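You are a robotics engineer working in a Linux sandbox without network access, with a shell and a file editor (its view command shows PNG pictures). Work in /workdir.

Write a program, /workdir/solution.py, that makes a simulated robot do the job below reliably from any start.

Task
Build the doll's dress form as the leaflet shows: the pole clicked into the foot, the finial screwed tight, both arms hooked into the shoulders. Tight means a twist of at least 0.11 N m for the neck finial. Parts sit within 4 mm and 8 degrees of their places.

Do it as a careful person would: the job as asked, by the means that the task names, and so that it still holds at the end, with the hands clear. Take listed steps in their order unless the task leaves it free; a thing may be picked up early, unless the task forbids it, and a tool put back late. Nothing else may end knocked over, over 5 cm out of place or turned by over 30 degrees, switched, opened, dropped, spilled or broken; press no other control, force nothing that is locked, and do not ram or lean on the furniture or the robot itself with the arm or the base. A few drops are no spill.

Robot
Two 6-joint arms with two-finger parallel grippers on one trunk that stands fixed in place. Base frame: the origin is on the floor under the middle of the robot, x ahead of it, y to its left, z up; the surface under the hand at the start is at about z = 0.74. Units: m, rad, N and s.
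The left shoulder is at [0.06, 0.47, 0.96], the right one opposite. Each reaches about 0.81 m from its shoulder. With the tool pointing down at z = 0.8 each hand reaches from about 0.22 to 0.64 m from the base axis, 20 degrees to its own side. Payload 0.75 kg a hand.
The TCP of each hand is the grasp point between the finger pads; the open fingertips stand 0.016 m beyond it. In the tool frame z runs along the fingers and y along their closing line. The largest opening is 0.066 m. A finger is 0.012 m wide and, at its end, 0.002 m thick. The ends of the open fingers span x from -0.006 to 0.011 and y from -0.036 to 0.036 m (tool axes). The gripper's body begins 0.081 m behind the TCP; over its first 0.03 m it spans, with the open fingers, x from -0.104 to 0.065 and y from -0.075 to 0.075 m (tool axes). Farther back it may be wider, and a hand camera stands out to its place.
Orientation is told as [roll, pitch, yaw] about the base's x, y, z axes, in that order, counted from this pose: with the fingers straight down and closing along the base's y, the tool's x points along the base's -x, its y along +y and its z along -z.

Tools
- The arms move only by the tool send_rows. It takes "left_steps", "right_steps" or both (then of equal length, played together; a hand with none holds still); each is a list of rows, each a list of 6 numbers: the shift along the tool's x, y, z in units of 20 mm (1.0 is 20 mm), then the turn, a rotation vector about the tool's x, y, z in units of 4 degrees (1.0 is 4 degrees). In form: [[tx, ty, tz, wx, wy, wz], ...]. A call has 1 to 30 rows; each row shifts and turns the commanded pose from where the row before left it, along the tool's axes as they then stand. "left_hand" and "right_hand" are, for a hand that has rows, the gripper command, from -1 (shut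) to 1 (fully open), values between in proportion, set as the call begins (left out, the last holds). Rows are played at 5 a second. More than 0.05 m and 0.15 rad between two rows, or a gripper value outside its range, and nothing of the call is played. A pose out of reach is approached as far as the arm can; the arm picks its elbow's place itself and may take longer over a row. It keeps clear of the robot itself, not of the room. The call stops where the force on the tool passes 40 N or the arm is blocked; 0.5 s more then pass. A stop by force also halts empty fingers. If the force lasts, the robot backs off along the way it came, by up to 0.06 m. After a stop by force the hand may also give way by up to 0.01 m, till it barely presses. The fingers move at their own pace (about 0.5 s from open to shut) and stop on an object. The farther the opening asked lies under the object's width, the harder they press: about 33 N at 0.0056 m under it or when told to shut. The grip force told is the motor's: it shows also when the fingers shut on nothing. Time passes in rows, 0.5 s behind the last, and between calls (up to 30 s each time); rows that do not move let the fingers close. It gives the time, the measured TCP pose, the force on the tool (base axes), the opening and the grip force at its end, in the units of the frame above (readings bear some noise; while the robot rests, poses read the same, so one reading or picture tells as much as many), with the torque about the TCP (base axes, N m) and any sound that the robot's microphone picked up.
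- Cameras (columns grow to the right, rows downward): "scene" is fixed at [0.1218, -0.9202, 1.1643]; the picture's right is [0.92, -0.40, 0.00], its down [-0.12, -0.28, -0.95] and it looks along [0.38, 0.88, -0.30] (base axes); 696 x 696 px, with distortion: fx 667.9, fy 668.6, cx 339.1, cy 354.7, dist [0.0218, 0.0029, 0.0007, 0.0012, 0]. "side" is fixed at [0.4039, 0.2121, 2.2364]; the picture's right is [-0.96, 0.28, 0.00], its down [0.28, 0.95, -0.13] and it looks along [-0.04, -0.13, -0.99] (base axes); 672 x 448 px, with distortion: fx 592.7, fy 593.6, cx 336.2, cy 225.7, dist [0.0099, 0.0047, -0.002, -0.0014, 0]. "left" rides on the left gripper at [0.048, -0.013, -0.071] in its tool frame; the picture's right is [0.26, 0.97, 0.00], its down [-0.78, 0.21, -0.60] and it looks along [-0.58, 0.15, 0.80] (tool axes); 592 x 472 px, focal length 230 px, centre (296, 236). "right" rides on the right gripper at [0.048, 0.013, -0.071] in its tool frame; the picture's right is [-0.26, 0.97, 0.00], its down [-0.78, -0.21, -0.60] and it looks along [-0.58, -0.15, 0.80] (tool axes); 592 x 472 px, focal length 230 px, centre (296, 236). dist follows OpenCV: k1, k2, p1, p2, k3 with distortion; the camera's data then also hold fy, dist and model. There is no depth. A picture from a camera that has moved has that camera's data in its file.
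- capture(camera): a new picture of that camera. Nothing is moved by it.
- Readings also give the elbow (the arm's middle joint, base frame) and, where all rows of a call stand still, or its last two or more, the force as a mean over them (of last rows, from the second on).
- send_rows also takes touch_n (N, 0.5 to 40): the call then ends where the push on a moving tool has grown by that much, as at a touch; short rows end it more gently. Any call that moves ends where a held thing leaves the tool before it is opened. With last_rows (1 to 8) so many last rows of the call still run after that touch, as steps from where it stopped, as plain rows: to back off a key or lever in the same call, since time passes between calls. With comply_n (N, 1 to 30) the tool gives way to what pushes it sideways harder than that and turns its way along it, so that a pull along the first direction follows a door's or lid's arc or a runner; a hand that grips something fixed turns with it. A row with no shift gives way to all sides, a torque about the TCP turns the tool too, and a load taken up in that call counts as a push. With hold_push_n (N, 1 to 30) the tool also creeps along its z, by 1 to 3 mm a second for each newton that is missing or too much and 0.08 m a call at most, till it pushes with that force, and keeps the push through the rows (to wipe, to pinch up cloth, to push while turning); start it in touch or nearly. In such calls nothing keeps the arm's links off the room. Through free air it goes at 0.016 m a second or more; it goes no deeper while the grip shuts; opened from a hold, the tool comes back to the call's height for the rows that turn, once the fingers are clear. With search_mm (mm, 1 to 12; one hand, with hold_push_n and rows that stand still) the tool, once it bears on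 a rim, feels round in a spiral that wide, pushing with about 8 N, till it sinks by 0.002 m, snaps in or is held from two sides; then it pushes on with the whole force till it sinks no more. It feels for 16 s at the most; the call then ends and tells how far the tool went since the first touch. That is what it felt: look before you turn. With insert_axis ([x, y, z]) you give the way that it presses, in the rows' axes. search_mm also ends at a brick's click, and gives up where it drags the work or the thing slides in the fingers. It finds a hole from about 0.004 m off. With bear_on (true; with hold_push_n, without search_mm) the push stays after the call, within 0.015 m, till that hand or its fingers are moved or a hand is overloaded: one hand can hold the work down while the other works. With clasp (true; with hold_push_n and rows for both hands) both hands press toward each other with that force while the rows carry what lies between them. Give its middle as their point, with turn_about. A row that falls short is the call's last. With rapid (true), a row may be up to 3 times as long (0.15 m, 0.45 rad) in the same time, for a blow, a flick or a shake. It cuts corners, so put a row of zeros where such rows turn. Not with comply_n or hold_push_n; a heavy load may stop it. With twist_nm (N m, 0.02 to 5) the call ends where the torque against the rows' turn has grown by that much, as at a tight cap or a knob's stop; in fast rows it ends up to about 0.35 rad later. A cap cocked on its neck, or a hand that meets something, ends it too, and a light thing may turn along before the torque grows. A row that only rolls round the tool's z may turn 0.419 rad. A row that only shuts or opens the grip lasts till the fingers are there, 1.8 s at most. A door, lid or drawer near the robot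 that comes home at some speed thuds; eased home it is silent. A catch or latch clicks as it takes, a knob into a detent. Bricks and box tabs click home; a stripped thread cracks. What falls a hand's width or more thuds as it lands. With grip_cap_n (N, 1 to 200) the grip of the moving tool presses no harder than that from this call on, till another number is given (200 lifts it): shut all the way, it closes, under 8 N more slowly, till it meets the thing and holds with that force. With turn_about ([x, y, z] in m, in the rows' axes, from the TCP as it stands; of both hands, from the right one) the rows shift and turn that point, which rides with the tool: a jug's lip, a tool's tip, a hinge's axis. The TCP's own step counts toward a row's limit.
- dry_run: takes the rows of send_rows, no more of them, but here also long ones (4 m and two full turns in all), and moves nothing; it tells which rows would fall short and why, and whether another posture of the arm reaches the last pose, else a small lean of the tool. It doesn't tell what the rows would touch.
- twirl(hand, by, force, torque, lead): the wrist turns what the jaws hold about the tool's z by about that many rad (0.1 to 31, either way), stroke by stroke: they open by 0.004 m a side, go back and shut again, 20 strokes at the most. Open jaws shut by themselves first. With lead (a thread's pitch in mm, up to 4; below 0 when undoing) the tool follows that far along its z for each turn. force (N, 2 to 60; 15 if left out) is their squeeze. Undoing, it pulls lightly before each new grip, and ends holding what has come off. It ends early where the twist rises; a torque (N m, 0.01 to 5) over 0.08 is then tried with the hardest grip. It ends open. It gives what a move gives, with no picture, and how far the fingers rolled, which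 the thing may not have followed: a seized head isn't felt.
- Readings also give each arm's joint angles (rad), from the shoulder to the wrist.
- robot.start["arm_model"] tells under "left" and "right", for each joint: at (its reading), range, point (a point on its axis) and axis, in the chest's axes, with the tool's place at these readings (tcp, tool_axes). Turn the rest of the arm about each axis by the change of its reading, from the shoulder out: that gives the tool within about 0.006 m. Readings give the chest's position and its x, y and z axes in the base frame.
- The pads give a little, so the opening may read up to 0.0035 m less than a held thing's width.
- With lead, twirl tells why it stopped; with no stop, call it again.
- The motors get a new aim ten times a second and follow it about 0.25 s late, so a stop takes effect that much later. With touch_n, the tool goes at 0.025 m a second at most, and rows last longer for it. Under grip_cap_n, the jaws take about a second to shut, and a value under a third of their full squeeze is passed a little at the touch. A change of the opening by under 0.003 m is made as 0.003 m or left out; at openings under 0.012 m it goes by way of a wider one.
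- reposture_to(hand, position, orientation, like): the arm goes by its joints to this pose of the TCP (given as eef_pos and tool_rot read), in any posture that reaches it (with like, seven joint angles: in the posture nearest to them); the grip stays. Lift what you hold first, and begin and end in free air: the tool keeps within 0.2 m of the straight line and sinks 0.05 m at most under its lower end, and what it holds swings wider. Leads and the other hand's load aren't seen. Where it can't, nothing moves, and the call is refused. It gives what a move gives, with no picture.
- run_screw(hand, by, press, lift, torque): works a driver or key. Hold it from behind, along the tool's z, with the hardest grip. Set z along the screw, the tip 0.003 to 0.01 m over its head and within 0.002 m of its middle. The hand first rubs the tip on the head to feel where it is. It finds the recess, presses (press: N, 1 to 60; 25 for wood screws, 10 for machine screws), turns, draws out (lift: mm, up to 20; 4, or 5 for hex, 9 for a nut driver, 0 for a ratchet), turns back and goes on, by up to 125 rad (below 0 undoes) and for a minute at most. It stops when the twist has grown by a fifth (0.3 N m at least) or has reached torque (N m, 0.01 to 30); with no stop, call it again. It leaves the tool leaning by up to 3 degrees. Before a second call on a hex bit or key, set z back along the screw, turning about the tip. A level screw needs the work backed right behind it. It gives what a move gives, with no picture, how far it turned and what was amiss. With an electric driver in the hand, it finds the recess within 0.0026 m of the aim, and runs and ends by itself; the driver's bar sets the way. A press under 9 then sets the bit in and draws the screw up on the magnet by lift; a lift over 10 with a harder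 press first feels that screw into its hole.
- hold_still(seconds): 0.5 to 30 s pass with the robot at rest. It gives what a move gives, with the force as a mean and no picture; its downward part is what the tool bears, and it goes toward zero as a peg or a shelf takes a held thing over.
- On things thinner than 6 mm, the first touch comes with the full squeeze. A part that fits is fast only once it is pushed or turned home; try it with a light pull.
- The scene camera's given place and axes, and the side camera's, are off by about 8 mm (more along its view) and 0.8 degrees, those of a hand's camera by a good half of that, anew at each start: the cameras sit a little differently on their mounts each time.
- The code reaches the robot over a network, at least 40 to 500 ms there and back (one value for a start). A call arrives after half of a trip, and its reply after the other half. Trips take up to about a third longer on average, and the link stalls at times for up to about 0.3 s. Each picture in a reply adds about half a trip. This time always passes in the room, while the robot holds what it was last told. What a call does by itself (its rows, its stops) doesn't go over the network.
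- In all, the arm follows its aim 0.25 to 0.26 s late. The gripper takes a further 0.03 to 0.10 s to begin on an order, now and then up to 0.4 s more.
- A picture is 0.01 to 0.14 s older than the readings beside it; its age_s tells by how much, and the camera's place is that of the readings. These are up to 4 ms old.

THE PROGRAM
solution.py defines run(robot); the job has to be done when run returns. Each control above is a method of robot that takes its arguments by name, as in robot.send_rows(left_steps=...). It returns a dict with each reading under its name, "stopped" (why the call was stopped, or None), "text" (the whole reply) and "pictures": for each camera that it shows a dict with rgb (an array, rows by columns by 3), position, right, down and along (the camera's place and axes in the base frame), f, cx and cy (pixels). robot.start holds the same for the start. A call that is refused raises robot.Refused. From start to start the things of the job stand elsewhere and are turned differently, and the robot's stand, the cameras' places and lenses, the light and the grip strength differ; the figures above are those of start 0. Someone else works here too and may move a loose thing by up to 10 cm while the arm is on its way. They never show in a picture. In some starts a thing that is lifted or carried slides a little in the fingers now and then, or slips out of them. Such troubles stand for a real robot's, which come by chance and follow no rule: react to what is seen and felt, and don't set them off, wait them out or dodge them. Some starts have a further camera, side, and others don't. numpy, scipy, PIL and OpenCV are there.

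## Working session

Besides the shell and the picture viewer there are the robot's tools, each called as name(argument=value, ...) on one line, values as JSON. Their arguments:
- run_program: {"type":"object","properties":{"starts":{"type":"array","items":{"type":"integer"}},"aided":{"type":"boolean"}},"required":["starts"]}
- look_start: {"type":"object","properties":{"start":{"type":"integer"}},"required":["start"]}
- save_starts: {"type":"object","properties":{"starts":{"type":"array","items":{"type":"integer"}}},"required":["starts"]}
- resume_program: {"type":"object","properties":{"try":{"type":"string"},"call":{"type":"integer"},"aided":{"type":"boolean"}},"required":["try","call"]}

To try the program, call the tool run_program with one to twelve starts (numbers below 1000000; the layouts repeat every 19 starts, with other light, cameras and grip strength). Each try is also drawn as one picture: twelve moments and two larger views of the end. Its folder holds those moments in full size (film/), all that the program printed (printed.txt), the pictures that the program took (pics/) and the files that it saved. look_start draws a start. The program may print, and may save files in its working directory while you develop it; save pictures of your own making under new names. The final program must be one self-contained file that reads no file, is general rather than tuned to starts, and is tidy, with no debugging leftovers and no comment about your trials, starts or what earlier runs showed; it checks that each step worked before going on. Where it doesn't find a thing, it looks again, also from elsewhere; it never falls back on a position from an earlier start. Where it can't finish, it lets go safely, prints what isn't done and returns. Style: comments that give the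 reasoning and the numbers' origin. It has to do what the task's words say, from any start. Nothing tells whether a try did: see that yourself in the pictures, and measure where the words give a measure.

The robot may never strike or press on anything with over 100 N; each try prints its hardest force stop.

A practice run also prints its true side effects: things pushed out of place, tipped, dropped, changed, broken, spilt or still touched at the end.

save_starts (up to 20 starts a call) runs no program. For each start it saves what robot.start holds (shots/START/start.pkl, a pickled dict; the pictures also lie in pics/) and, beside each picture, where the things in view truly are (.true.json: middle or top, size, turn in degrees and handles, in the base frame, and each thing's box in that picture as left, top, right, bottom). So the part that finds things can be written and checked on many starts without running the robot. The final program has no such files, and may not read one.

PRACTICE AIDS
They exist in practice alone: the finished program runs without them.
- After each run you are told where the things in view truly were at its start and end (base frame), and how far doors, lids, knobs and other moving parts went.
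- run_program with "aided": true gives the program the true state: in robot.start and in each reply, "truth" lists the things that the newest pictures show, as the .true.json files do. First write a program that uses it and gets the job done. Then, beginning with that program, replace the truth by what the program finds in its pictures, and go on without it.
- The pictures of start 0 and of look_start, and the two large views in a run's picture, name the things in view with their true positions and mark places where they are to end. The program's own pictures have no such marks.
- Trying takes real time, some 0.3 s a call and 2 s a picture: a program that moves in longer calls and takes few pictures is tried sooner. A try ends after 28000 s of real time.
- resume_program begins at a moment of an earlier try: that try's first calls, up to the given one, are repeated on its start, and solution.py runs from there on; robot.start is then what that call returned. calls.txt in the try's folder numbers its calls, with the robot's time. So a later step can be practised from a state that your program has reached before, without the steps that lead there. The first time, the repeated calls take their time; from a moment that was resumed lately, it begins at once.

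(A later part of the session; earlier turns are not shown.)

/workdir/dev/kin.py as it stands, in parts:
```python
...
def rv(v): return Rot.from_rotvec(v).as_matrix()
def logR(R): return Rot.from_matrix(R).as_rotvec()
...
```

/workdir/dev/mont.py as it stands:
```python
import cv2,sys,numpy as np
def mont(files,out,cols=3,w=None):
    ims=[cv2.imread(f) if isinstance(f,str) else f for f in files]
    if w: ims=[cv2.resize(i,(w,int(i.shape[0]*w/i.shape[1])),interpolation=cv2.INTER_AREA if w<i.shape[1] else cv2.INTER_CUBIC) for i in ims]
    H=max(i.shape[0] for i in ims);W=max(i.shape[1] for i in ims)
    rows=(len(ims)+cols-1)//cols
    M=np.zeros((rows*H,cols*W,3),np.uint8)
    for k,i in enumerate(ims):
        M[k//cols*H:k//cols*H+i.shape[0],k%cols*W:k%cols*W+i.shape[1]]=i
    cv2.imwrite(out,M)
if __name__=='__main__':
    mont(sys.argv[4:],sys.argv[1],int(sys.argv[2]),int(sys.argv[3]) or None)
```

run_program(starts=[0], aided=true)

```text
start 0: the program ran to its end; ended at 67 s after 59 calls; force stops 0; side effects: none; picture: runs/004_start0/film.png
truly, at the start (base frame, m): dress form foot middle [0.43, 0.06, 0.754], turned -90.0 degrees; pole sleeve middle [0.524, -0.291, 0.77], turned 80.0 degrees; hip block middle [0.3, 0.245, 0.768], turned -90.0 degrees; waist disc middle [0.3, 0.38, 0.749], turned -90.0 degrees; waist block middle [0.4, 0.245, 0.759], turned -90.0 degrees; waist disc middle [0.421, 0.375, 0.749], turned -115.0 degrees; chest block middle [0.5, 0.245, 0.763], turned -90.0 degrees; shoulder block middle [0.5, 0.38, 0.755], turned -90.0 degrees; neck block middle [0.5, -0.21, 0.757], turned -90.0 degrees; padded arm middle [0.365, -0.173, 0.753], turned -90.0 degrees; padded arm middle [0.365, -0.258, 0.753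], turned -90.0 degrees; square pole middle [0.402, -0.09, 0.762], turned -90.0 degrees; neck finial middle [0.5, -0.15, 0.761], turned -90.0 degrees; form block tray middle [0.4, 0.31, 0.746], turned -90.0 degrees; form fittings tray middle [0.4, -0.19, 0.748], turned -90.0 degrees
truly, at the end (base frame, m): dress form foot middle [0.43, 0.06, 0.754], turned -90.0 degrees; pole sleeve middle [0.475, -0.251, 0.77], turned 90.0 degrees; hip block middle [0.3, 0.245, 0.768], turned -90.0 degrees; waist disc middle [0.3, 0.38, 0.749], turned -90.0 degrees; waist block middle [0.4, 0.245, 0.759], turned -90.0 degrees; waist disc middle [0.421, 0.375, 0.749], turned -115.0 degrees; chest block middle [0.5, 0.245, 0.763], turned -90.0 degrees; shoulder block middle [0.5, 0.38, 0.755], turned -90.0 degrees; neck block middle [0.5, -0.21, 0.757], turned -90.0 degrees; padded arm middle [0.365, -0.173, 0.753], turned -90.0 degrees; padded arm middle [0.365, -0.258, 0.753], turned -90.0 degrees; square pole middle [0.402, -0.09, 0.762], turned -90.0 degrees; neck finial middle [0.5, -0.15, 0.761], turned -90.0 degrees; form block tray middle [0.4, 0.31, 0.746], turned -90.0 degrees; form fittings tray middle [0.4, -0.19, 0.748], turned -90.0 degrees; bobbin case middle [0.35, -0.57, 0.747], turned -90.0 degrees
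, -0.11, 0.83] [0.4873, -0.1101, 0.8352] [ 0.   0.2 -0.2] [ 0.691  0.684  1.323  0.033  0.876 -0.11 ] 
fin [0.5, -0.15, 0.82] [0.4987, -0.1479, 0.8242] [ 0.7 -0.2  0.3] [ 0.67   0.719  1.283 -0.119  0.995  0.723] 
neck [0.49, -0.21, 0.81] [0.4895, -0.2075, 0.8012] [ 0.   0.5 -0.1] [0.546 0.719 1.358 0.007 1.073 0.545] 
neck [0.49, -0.21, 0.86] [0.4892, -0.2077, 0.8624] [ 0.4 -0.1 -0.1] [0.513 0.728 1.131 0.093 1.431 0.492] 
sleeve [0.52, -0.29, 0.84] [0.5203, -0.2862, 0.8459] [ 0.8 -0.2 -0.1] [0.351 0.728 1.189 0.073 1.381 0.332] 
arm [0.41, -0.25, 0.85] [0.4087, -0.2506, 0.8404] [-0.1  1.4 -0.2] [0.496 0.536 1.581 0.141 1.281 0.442] 
arm [0.41, -0.25, 0.8] [0.4126, -0.2471, 0.8087] [ 0.9 -0.6 -0.4] [0.499 0.585 1.611 0.147 1.166 0.429] 
arm [0.41, -0.16, 0.8] [0.409, -0.1612, 0.8029] [ 0.1  0.5 -0.7] [ 0.721  0.606  1.567  0.009  0.976 -0.843] 
arm [0.41, -0.25, 0.92] [0.4088, -0.2474, 0.9103] [-0.2  1.5  0.3] [0.564 0.293 1.689 0.012 1.183 0.552] 
tilt [0.4, -0.15, 0.92] [0.3982, -0.1508, 0.9239] [ 0.2 -0.1 -0.3] [ 0.485  0.258  1.916  1.012  0.829 -1.749] 
tilt [0.4, -0.15, 0.92] [0.4006, -0.1479, 0.9265] [ 0.4 -0.5  0. ] [ 0.346  0.555  2.053  1.873  1.401 -2.641] 
tilt [0.4, -0.25, 0.95] [0.4026, -0.1998, 0.9302] [ 1.   1.  45.4] [ 0.564  0.353  2.519  2.904  1.299 -3.056] 
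park [0.3, -0.3, 1.0] [0.3651, -0.3085, 0.9867] [ 1.4 -0.6 45.1] [ 0.473 -0.024  1.848  0.023  1.307 -0.321] 
foot [0.42, 0.07, 0.81] [0.4219, 0.0717, 0.8144] [-0.  -0.2  0.3] [ 0.834  0.81   1.134 -0.003  1.194 -0.031] 
foot [0.42, 0.07, 0.88] [0.4185, 0.0743, 0.8595] [1.7 1.3 0.2] [ 0.836  0.766  1.059 -0.003  1.353 -0.033] 
hip [0.32, 0.245, 0.88] [0.3206, 0.2443, 0.8746] [0.5 0.6 0.3] [ 0.815  0.26   1.902 -0.188  1.192 -0.663] 
hip [0.3, 0.245, 0.83] [0.3047, 0.2429, 0.8368] [-0.8 -0.8  0.2] [ 0.852  0.291  2.007 -0.202  1.031 -0.595] 
waist [0.4, 0.245, 0.82] [0.3991, 0.2452, 0.8249] [-0.5 -0.5  0.2] [ 0.682  0.49   1.716 -0.225  1.101 -0.766] 
chest [0.5, 0.245, 0.82] [0.4991, 0.2441, 0.8232] [-0.5 -0.3  0.1] [ 0.562  0.737  1.267 -0.227  1.279 -0.925] 
shoulder [0.5, 0.38, 0.81] [0.4964, 0.3783, 0.798] [ 0.   1.6 -0.4] [0.185 0.731 1.379 0.052 1.318 0.157] 
shoulder [0.5, 0.38, 0.8] [0.4974, 0.3795, 0.7891] [0.  1.5 0.7] [ 0.311  0.642  1.585 -0.279  1.042 -1.096] 
disc [0.42, 0.375, 0.8] [0.4196, 0.3751, 0.7931] [0.  1.2 0.3] [ 0.384  0.456  1.925 -0.302  0.904 -0.981] 
all [0.42, 0.32, 0.92] [0.4174, 0.3199, 0.9082] [ 0.2  1.5 -0.7] [0.339 0.429 1.532 0.115 1.539 0.302]
```

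```bash
cd /workdir; cat > dev/view.py <<'E'
import sys,pickle,cv2,numpy as np
from mont import mont
def load(run): 
    import glob
    return pickle.load(open(glob.glob(f'/workdir/runs/{run}*/log.pkl')[0],'rb'))
def bgr(s): return np.ascontiguousarray(s['rgb'][...,::-1])
def label(im,t):
    cv2.putText(im,t,(4,16),0,0.55,(0,0,0),3);cv2.putText(im,t,(4,16),0,0.55,(0,255,255),1);return im
if __name__=='__main__':
    # view.py run idxs [cols] [crop x0,y0,x1,y1] [scale]
    L=load(sys.argv[1]);S=L['shots']
    if len(sys.argv)<3:
        print([(i,s['cam'],s['tag']) for i,s in enumerate(S)]);sys.exit()
    idx=eval(sys.argv[2]);cols=int(sys.argv[3]) if len(sys.argv)>3 else 3
    ims=[]
    for i in idx:
        im=bgr(S[i])
        if len(sys.argv)>4 and sys.argv[4]!='-':
            x0,y0,x1,y1=eval(sys.argv[4]);im=im[y0:y1,x0:x1]
        if len(sys.argv)>5: im=cv2.resize(im,None,fx=float(sys.argv[5]),fy=float(sys.argv[5]),interpolation=cv2.INTER_CUBIC)
        ims.append(label(im.copy(),f"{i} {S[i]['cam']} {S[i]['tag']}"))
    mont(ims,'/workdir/pics/v.png',cols)
E
python3 dev/view.py 004;  python3 dev/view.py 004 "[0,1,4,5,6,8,10,11,9]" 3
```

```text
[(0, 'right', 'ptop0'), (1, 'right', 'collar'), (2, 'scene', 'collar'), (3, 'right', 'collar'), (4, 'right', 'stud'), (5, 'right', 'fin'), (6, 'right', 'neck'), (7, 'right', 'neck'), (8, 'right', 'sleeve'), (9, 'right', 'arm'), (10, 'right', 'arm'), (11, 'right', 'arm'), (12, 'right', 'arm'), (13, 'right', 'tilt'), (14, 'scene', 'tilt'), (15, 'side', 'tilt'), (16, 'right', 'tilt'), (17, 'scene', 'tilt'), (18, 'side', 'tilt'), (19, 'right', 'tilt'), (20, 'scene', 'tilt'), (21, 'side', 'tilt'), (22, 'right', 'park'), (23, 'left', 'foot'), (24, 'left', 'foot'), (25, 'left', 'hip'), (26, 'left', 'hip'), (27, 'left', 'waist'),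 (28, 'left', 'chest'), (29, 'left', 'shoulder'), (30, 'left', 'shoulder'), (31, 'left', 'disc'), (32, 'left', 'all')]
```

View /workdir/pics/v.png

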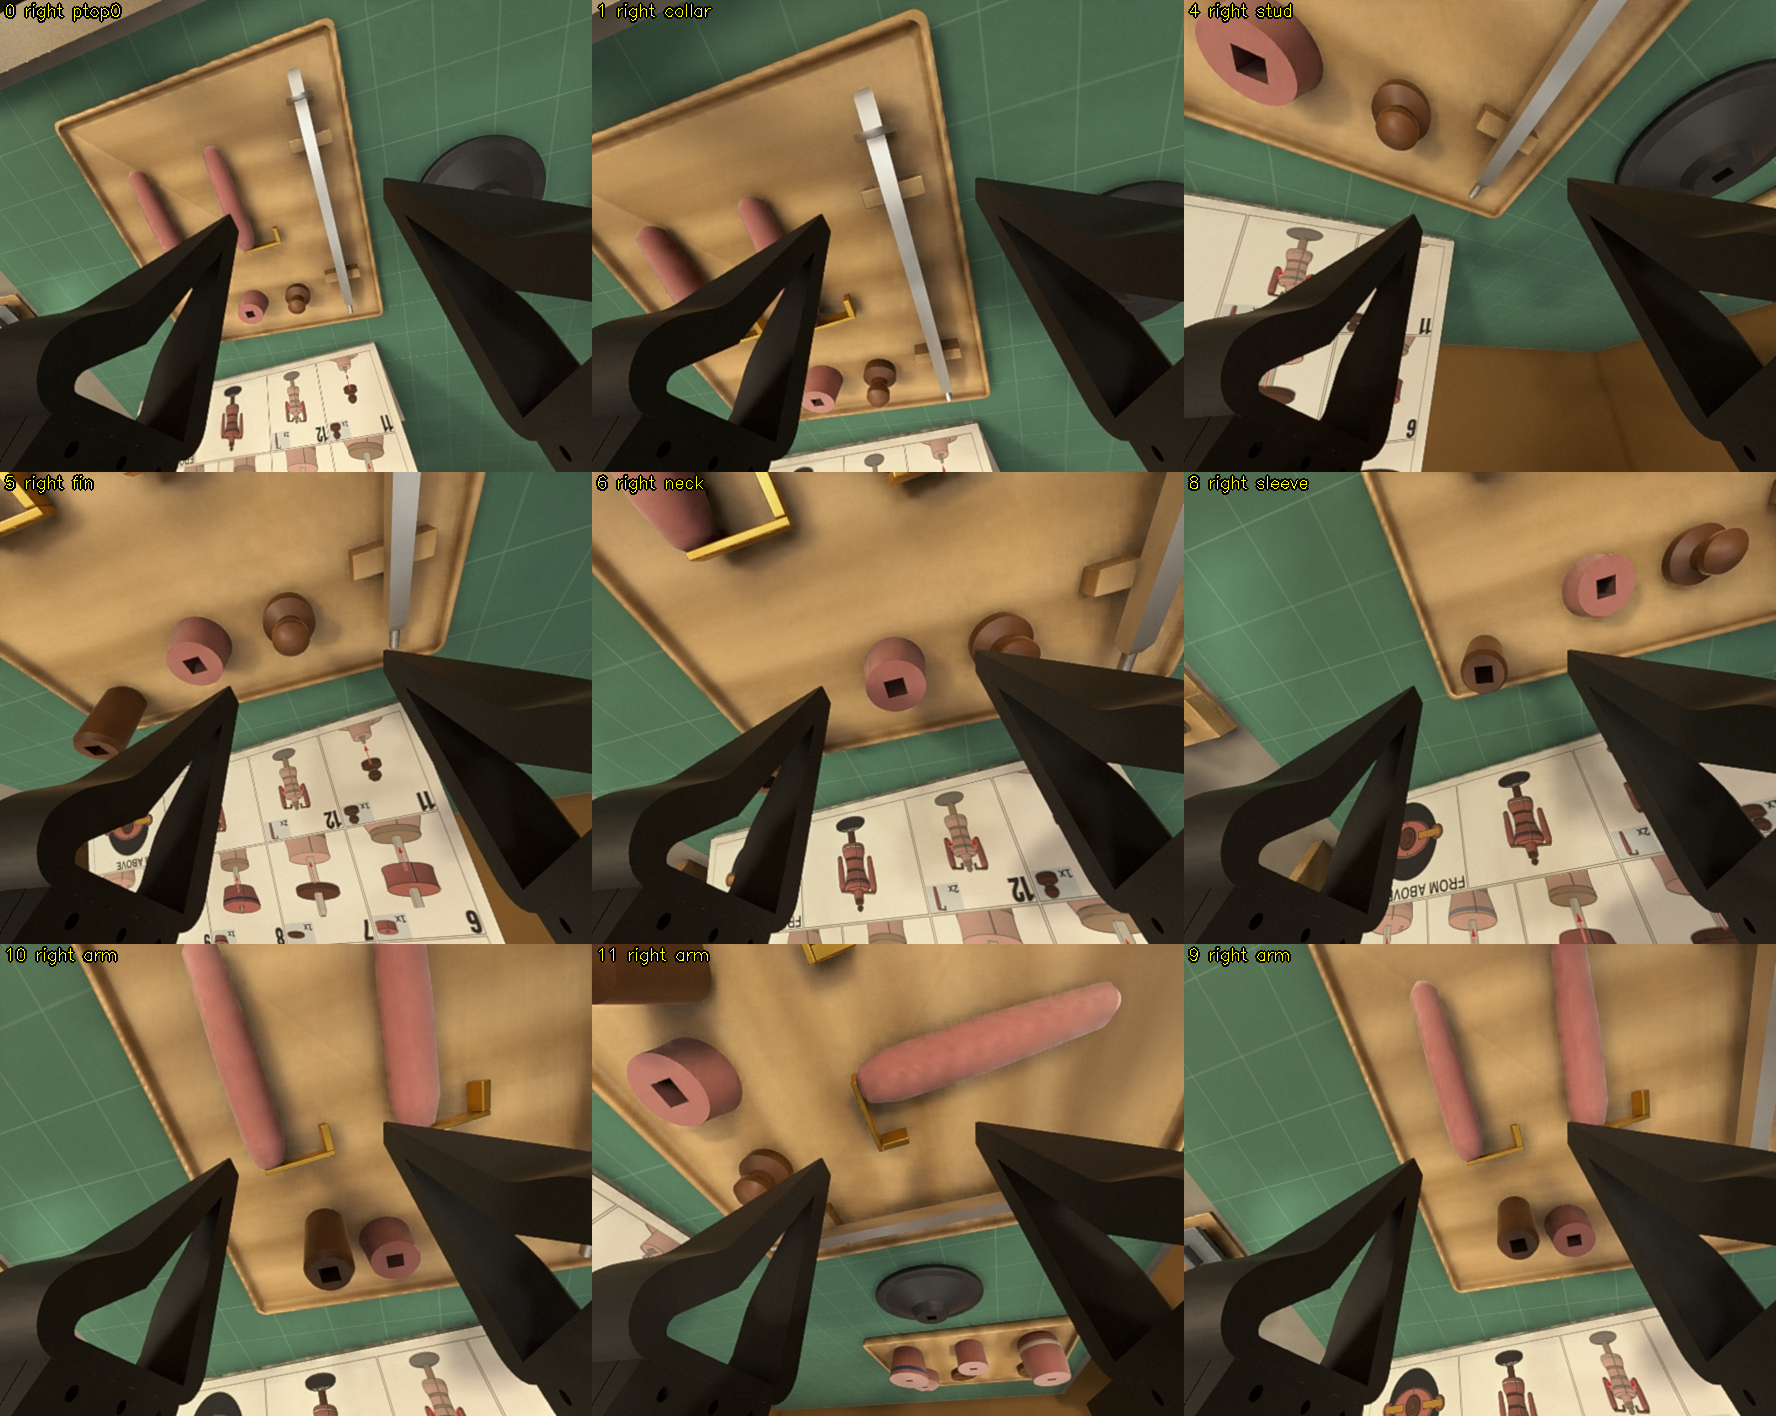

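```bash
cd /workdir; python3 dev/view.py 004 "[23,25,26,27,28,29,30,31,32]" 3; cp pics/v.png pics/v1.png; python3 dev/view.py 004 "[2,14,17,20]" 2 100,100,500,520 2
```

```text
(no output)
```

View /workdir/pics/v1.png

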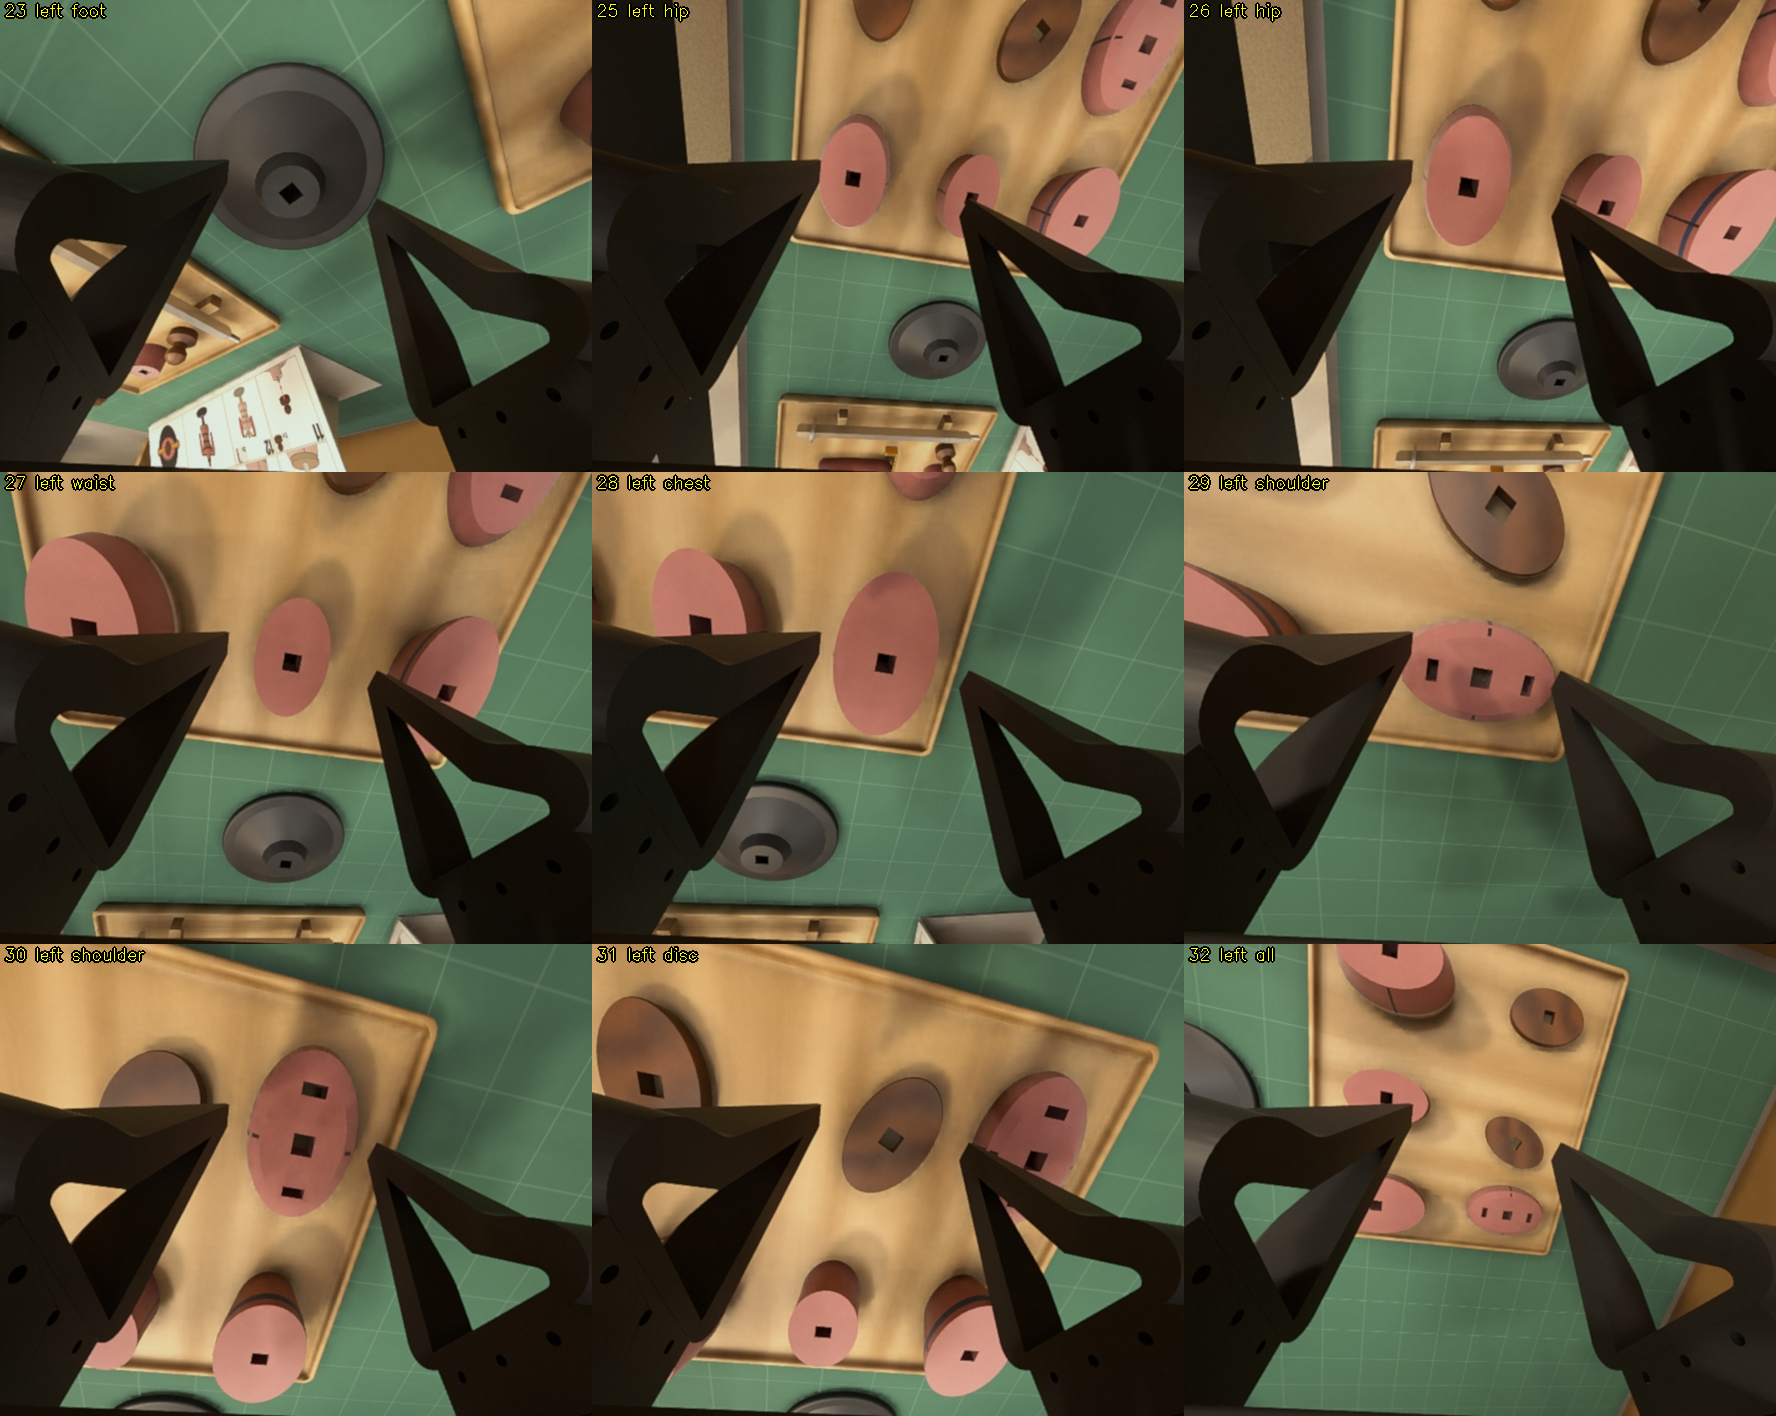

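View /workdir/pics/v.png

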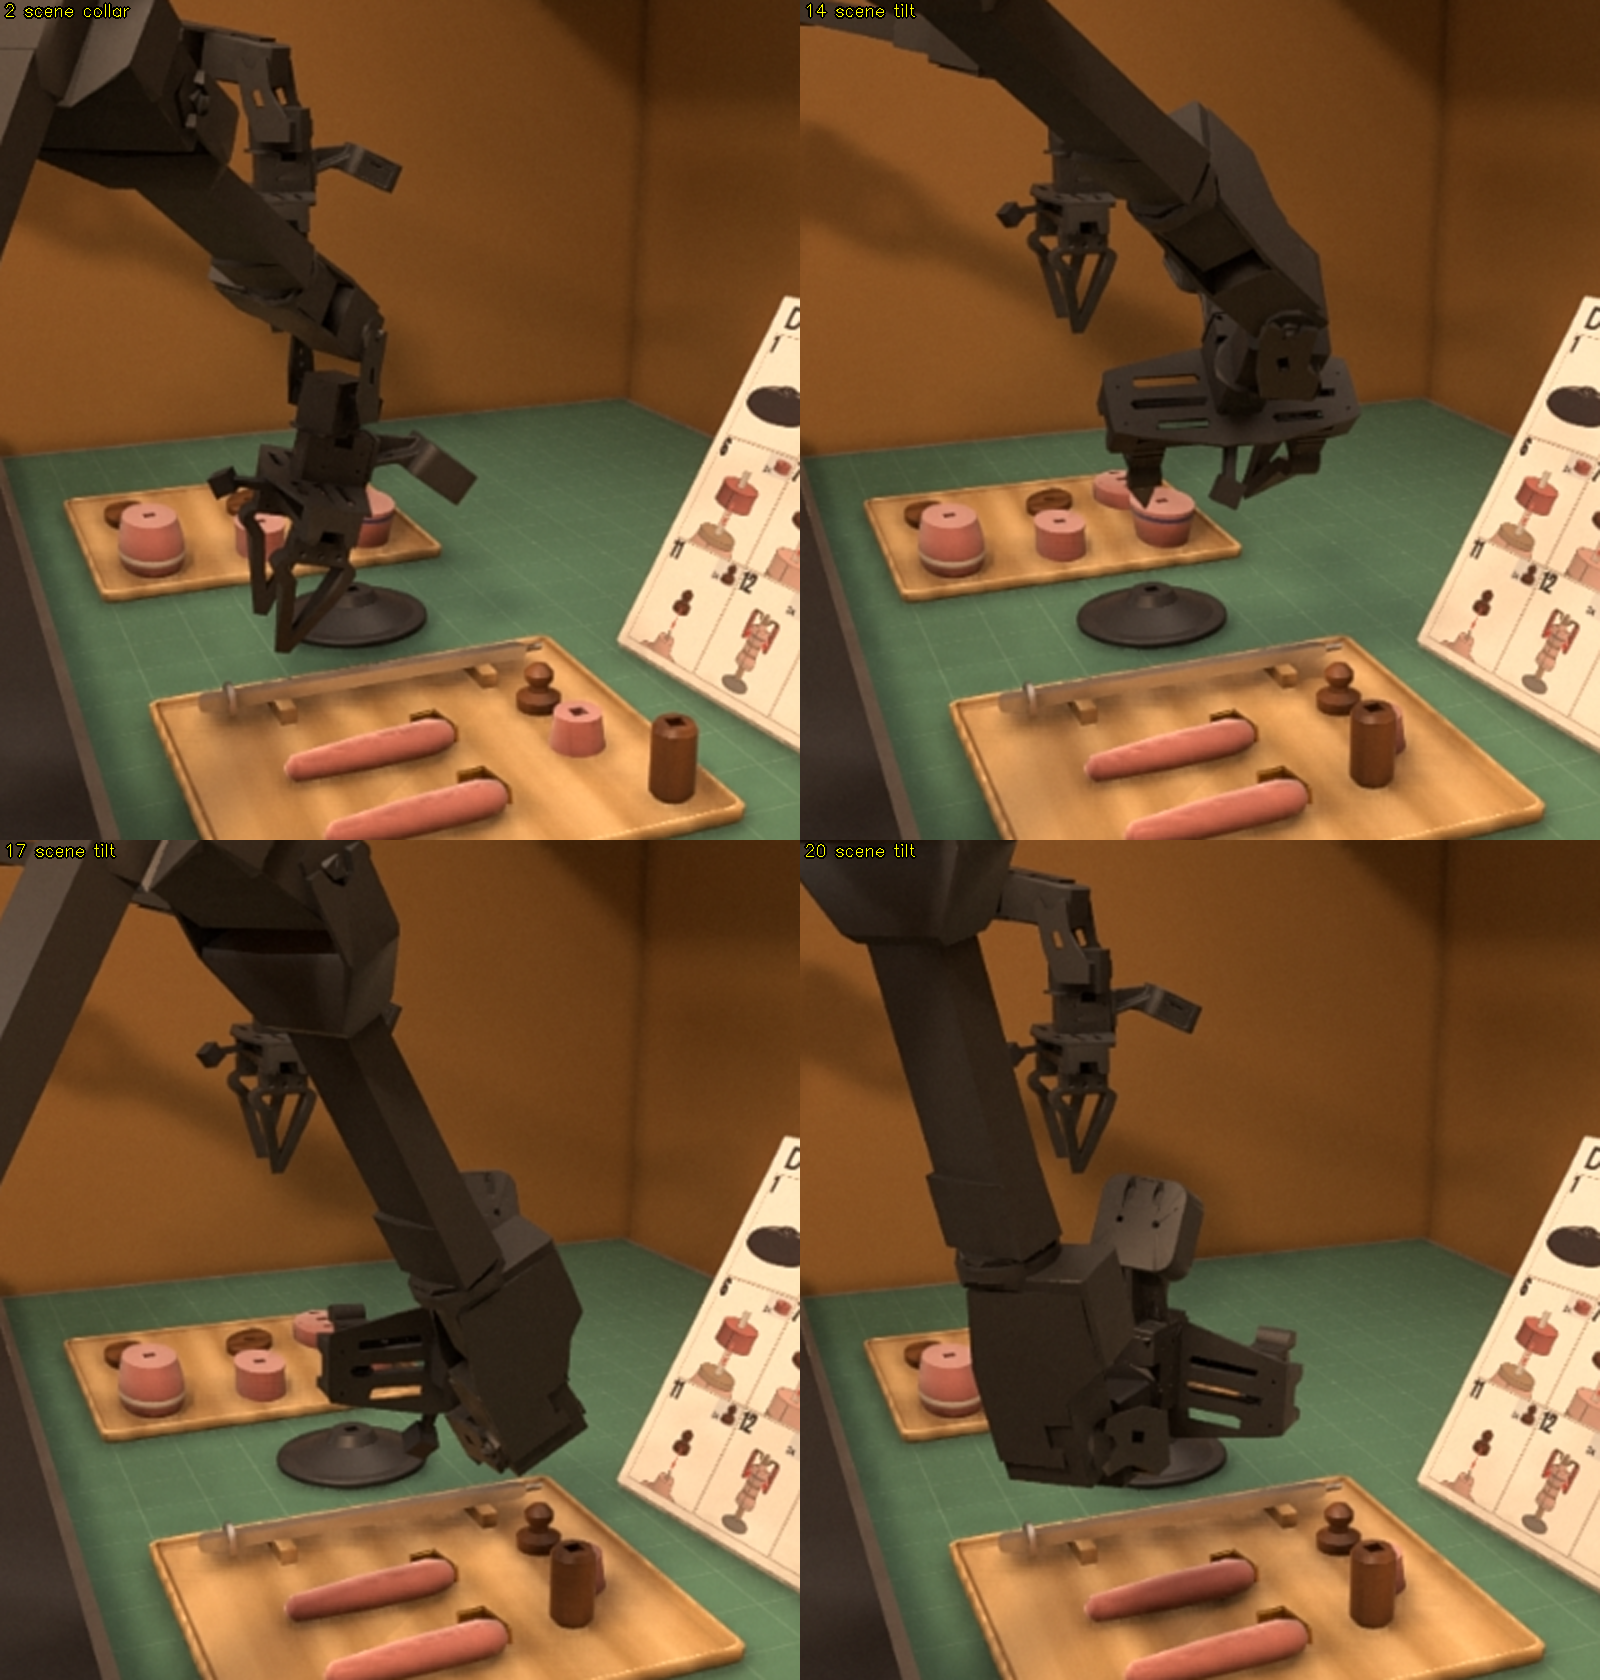

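```bash
cd /workdir; cat > dev/grid0.py <<'E'
import numpy as np,cv2
from kin import *
from view import load,bgr,label
from mont import mont
from scipy.optimize import least_squares
def camRt(s):
    U,_,V=np.linalg.svd(np.c_[s['right'],s['down'],s['along']]);return np.array(s['position']),U@V
def ridges(rgb):
    im=cv2.GaussianBlur(rgb.astype(np.float32),(0,0),1.5)
    r,g,b=im[...,0],im[...,1],im[...,2]
    green=((g>1.08*r)&(g>1.05*b)&(g>25)).astype(np.uint8)
    green=cv2.erode(cv2.morphologyEx(green,cv2.MORPH_CLOSE,np.ones((3,3))),np.ones((7,7)))
    L=np.log(cv2.GaussianBlur(rgb.astype(np.float32)@np.float32([.45,.4,.15]),(0,0),1.2)+8)
    gx=cv2.Sobel(L,-1,1,0,ksize=3)/8;gy=cv2.Sobel(L,-1,0,1,ksize=3)/8
    xx=cv2.Sobel(L,-1,2,0,ksize=3)/4;yy=cv2.Sobel(L,-1,0,2,ksize=3)/4;xy=cv2.Sobel(L,-1,1,1,ksize=3)/4
    lam=(xx+yy)/2-np.hypot((xx-yy)/2,xy)
    th=0.5*np.arctan2(-2*xy,yy-xx)
    nx,ny=np.cos(th),np.sin(th)
    t=-(gx*nx+gy*ny)/np.minimum(lam,-1e-6)
    noise=1.48*np.median(np.abs(xx[green>0])) if green.any() else 1
    ok=(green>0)&(np.abs(t)<0.6)&(lam<-max(3.5*noise,0.004))
    ok[:3]=ok[-3:]=False;ok[:,:3]=ok[:,-3:]=False
    n,lab,st,_=cv2.connectedComponentsWithStats(ok.astype(np.uint8))
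    ok&=st[lab,4]>=8
    v,u=np.nonzero(ok)
    return np.c_[u+(t*nx)[ok],v+(t*ny)[ok]],np.c_[nx[ok],ny[ok]],-lam[ok]
def rectify(s,p,R,z=0.74,x=(0.1,0.8),y=(-0.6,0.6),res=0.002):
    X,Y=np.meshgrid(np.arange(x[1],x[0],-res),np.arange(y[1],y[0],-res),indexing='ij')
    P=(np.stack([X,Y,0*X+z],-1)-p)@R
    d=np.maximum(P[...,2],1e-3)
    return cv2.remap(bgr(s),(s['cx']+s['f']*P[...,0]/d).astype('f'),(s['cy']+s['f']*P[...,1]/d).astype('f'),cv2.INTER_LINEAR)
if __name__=='__main__':
    S=load('004')['shots'];ims=[]
    for i in (0,23,32):
        s=S[i];uv,n,w=ridges(s['rgb']);im=bgr(s)
        for a in uv: im[int(round(a[1])),int(round(a[0]))]=(0,0,255)
        ims.append(im);print(len(uv))
    for i in (0,23,32,15): ims.append(rectify(S[i],*camRt(S[i])))
    mont(ims,'/workdir/pics/v.png',3)
E
python3 dev/grid0.py
```

```text
4884
3899
6328
```

View /workdir/pics/v.png

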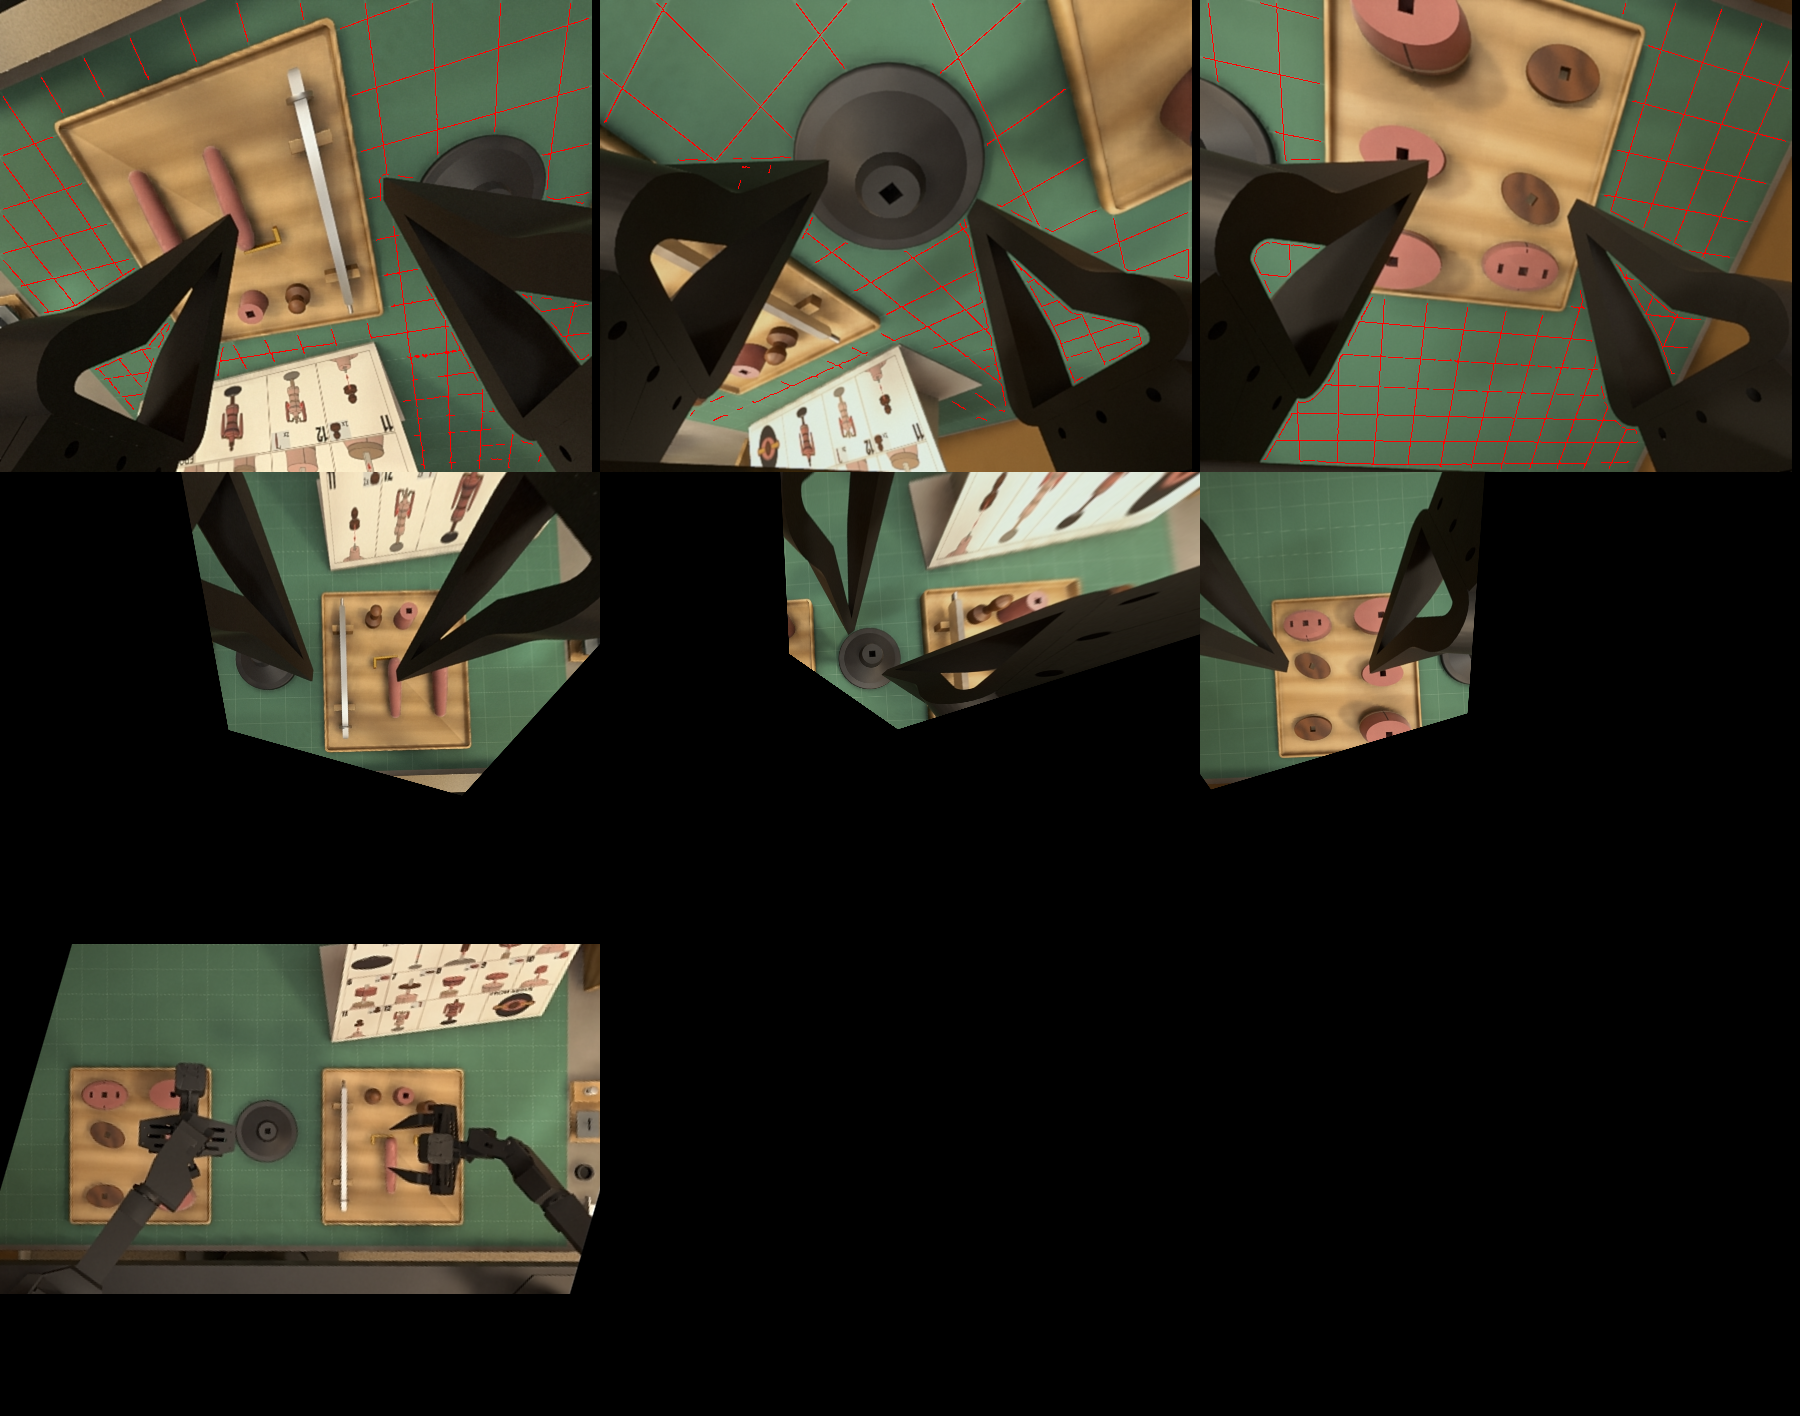

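```bash
cd /workdir; cat > dev/gridfit.py <<'E'
import numpy as np,cv2
from kin import *
PITCH=0.05;ZT=0.74
def camRt(s):
    U,_,V=np.linalg.svd(np.c_[s['right'],s['down'],s['along']]);return np.array(s['position']),U@V
def ridges(rgb):
    im=cv2.GaussianBlur(rgb.astype(np.float32),(0,0),1.5)
    r,g,b=im[...,0],im[...,1],im[...,2]
    green=(g>1.08*r)&(g>1.05*b)
    if green.sum()<500: return np.zeros((0,2)),np.zeros((0,2))
    green=(green&(g>0.42*np.percentile(g[green],75))).astype(np.uint8)
    green=cv2.erode(cv2.morphologyEx(green,cv2.MORPH_CLOSE,np.ones((3,3))),np.ones((11,11)))
    if green.sum()<500: return np.zeros((0,2)),np.zeros((0,2))
    L=np.log(cv2.GaussianBlur(rgb.astype(np.float32)@np.float32([.45,.4,.15]),(0,0),1.2)+8)
    gx=cv2.Sobel(L,-1,1,0,ksize=3)/8;gy=cv2.Sobel(L,-1,0,1,ksize=3)/8
    xx=cv2.Sobel(L,-1,2,0,ksize=3)/4;yy=cv2.Sobel(L,-1,0,2,ksize=3)/4;xy=cv2.Sobel(L,-1,1,1,ksize=3)/4
    lam=(xx+yy)/2-np.hypot((xx-yy)/2,xy)
    th=0.5*np.arctan2(-2*xy,yy-xx)
    nx,ny=np.cos(th),np.sin(th)
    t=-(gx*nx+gy*ny)/np.minimum(lam,-1e-6)
    noise=1.48*np.median(np.abs(xx[green>0]))
    ok=(green>0)&(np.abs(t)<0.6)&(lam<-max(2.5*noise,0.003))
    ok[:3]=ok[-3:]=False;ok[:,:3]=ok[:,-3:]=False
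    n,lab,st,_=cv2.connectedComponentsWithStats(ok.astype(np.uint8))
    ok&=st[lab,4]>=8
    m=ok.astype(np.float32)*-lam
    c=cv2.GaussianBlur(m*np.cos(2*th),(0,0),2.5);s=cv2.GaussianBlur(m*np.sin(2*th),(0,0),2.5)
    ok&=np.hypot(c,s)>0.8*cv2.GaussianBlur(m,(0,0),2.5)
    a=0.5*np.arctan2(s,c)[ok]
    v,u=np.nonzero(ok)
    return np.c_[u+(t*nx)[ok],v+(t*ny)[ok]],np.c_[np.cos(a),np.sin(a)]
def gridpose(s,p,R,origin=None,f=None,c=None,pts=None):
    uv,n=pts or ridges(s['rgb']);f=f or s['f'];c=c or (s['cx'],s['cy'])
    if len(uv)<150: return None
    ray=np.c_[(uv-c)/f,np.ones(len(uv))]
    N=np.cross(ray,np.c_[-n[:,1],n[:,0],0*n[:,0]]);N/=np.linalg.norm(N,axis=1)[:,None]
    keep=(ray@R[2])/np.linalg.norm(ray,axis=1)<-0.3
    ray,N,n=ray[keep],N[keep],n[keep]
    if len(ray)<150: return None
    R_=R
    for sc in (0.12,0.08,0.05,0.03,0.03,0.03):
        W=N@R.T;k=(np.abs(W[:,0])<np.abs(W[:,1])).astype(int)   # k: coordinate that is constant on the line
        E=np.eye(3)[1-k];r=(W*E).sum(1);Jm=np.cross(W,E);w=1/(1+(r/sc)**2)**2/sc**2/10
        R=rv(-np.linalg.solve((Jm.T*w)@Jm+np.eye(3)/0.05**2,(Jm.T*w)@r+logR(R@R_.T)/0.05**2))@R
    good=np.abs(r)<0.08;ray,k,n=ray[good],k[good],n[good];i=np.arange(len(k))
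    if min((k==0).sum(),(k==1).sum())<40: return None
    D=ray@R.T;off=(D[i,k]/-D[:,2])
    wt=D[:,2]**2/(D**2).sum(1)
    hs=p[2]-ZT+np.arange(-0.03,0.03,0.001);
    Z=np.array([[(wt[k==a]*np.exp(2j*np.pi*h*off[k==a]/PITCH)).sum() for a in(0,1)] for h in hs])
    b=np.abs(Z).sum(1).argmax();xy=-np.angle(Z[b])/2/np.pi*PITCH
    o=np.zeros(2) if origin is None else origin
    xy=xy+o;xy+=np.round((p[:2]-xy)/PITCH)*PITCH
    p=np.r_[xy,ZT+hs[b]]
    for sc in (4,3,2,1.5,1,.7,.5,.5):
        D=ray@R.T;X=p[k]+(ZT-p[2])*D[i,k]/D[:,2]
        Xg=np.round((X-o[k])/PITCH)*PITCH+o[k]
        M=np.zeros_like(D);M[i,k]=ZT-p[2];M[:,2]=p[k]-Xg      # normal of plane through camera and line
        g=f/np.linalg.norm((M@R)[:,:2],axis=1)
        r=(M*D).sum(1)*g
        Jp=np.zeros_like(D);Jp[i,k]=D[:,2];Jp[:,2]=-D[i,k]
        Jm=np.c_[Jp,np.cross(D,M)]*g[:,None];w=1/(1+(r/sc)**2)**2
        H=(Jm.T*w)@Jm;d=-np.linalg.solve(H+np.eye(6)*10,(Jm.T*w)@r)
        p=p+d[:3];R=rv(d[3:])@R
    inl=np.abs(r)<1
    return dict(p=p,R=R,H=H,n=int(inl.sum()),frac=inl.mean(),rms=np.sqrt((r[inl]**2).mean()),ray=ray[inl],k=k[inl],Xg=Xg[inl])
if __name__=='__main__':
    from view import load
    import time
    np.set_printoptions(precision=1,suppress=True,linewidth=200)
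    S=load('004')['shots']
    for i,s in enumerate(S):
        if s['cam'] not in('left','right'): continue
        t=time.time();p,R=camRt(s);g=gridpose(s,p,R)
        if g is None: print(i,None);continue
        sd=np.sqrt(np.diag(np.linalg.inv(g['H'])))*0.3*3
        print(i,s['cam'],(g['p']-p)*1e3,np.degrees(logR(g['R']@R.T)),g['n'],'%.2f %.2f'%(g['frac'],g['rms']),'sd %.2f %.2f'%(sd[:3].max()*1e3,np.degrees(sd[3:].max())),'%.2fs'%(time.time()-t))
E
cd dev; python3 gridfit.py
```

```text
0 right [ -7.4 -28.7   0.4] [-0.2 -1.1 -1.5] 3122 1.00 0.18 sd 0.07 0.01 0.09s
1 right [ -7.9 -28.8   0.7] [-0.1 -1.1 -1.4] 2015 0.99 0.18 sd 0.06 0.01 0.05s
3 right [-7.8 21.4  0.6] [-0.1 -1.2 -1.4] 2397 1.00 0.20 sd 0.05 0.01 0.06s
4 right [-5.3 19.1 -1.4] [ 0.8 -1.  -1.5] 1332 0.99 0.22 sd 0.19 0.05 0.05s
5 right [-10.8 -23.6   9.5] [-1.9 -0.6 -2.4] 553 0.45 0.42 sd 0.41 0.14 0.05s
6 right [-7.4 21.3 -0.4] [ 0.1 -1.2 -1.4] 801 1.00 0.13 sd 0.17 0.05 0.04s
7 right [ -7.1 -29.   -0.4] [-0.3 -1.2 -1.5] 1859 1.00 0.17 sd 0.11 0.02 0.05s
8 right [-7.2 20.9 -0.6] [-0.5 -1.2 -1.5] 1848 1.00 0.12 sd 0.18 0.04 0.05s
9 right [-7.1 20.6  0. ] [-0.5 -1.2 -1.3] 1840 1.00 0.12 sd 0.15 0.02 0.05s
10 right [-7.3 20.8  0.4] [-0.4 -1.2 -1.4] 1541 1.00 0.13 sd 0.16 0.03 0.05s
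11 right [-0.8 19.1 -0.2] [ 0.8 -0.8 -1.3] 864 1.00 0.27 sd 0.31 0.05 0.05s
12 right [ -7.6 -29.   -0.7] [-0.  -1.2 -1.4] 2062 1.00 0.16 sd 0.14 0.02 0.05s
13 right [-1.2 18.1 -4.1] [ 0.2  0.5 -1.4] 1547 0.99 0.28 sd 0.36 0.05 0.05s
16 None
19 None
22 right [-4.4 17.8 -0.7] [ 0.4 -1.2 -1.5] 2472 1.00 0.19 sd 0.15 0.02 0.06s
23 left [-1.4 19.   5.5] [ 1.2 -1.1 -3. ] 2442 1.00 0.22 sd 0.07 0.02 0.06s
24 left [ -1.5 -31.5   5.2] [ 1.2 -1.1 -2.8] 2795 0.99 0.25 sd 0.07 0.02 0.06s
25 left [-1.4 17.   5.6] [ 0.8 -0.5 -3.2] 1586 0.99 0.19 sd 0.12 0.02 0.05s
26 left [-1.6 17.4  6. ] [ 0.9 -0.6 -3.4] 1410 0.99 0.19 sd 0.14 0.03 0.05s
27 left [-2.1 16.8  6.1] [ 1.  -0.5 -3.3] 1762 0.99 0.21 sd 0.13 0.02 0.05s
28 left [-2.5 16.2  6.2] [ 1.2 -0.5 -3.1] 2658 0.99 0.18 sd 0.09 0.02 0.06s
29 left [ 1.8 20.5  4.7] [ 1.  -0.1 -3.2] 2914 0.99 0.18 sd 0.07 0.01 0.06s
30 left [-1.3 16.1  6.6] [ 1.1 -0.2 -3.3] 1702 0.99 0.14 sd 0.08 0.02 0.05s
31 left [-1.1 16.7  6.6] [ 1.  -0.2 -3.4] 1054 0.99 0.18 sd 0.12 0.02 0.05s
32 left [ 2.3 20.9  4. ] [ 0.8 -0.2 -3. ] 3964 1.00 0.23 sd 0.09 0.01 0.07s
```

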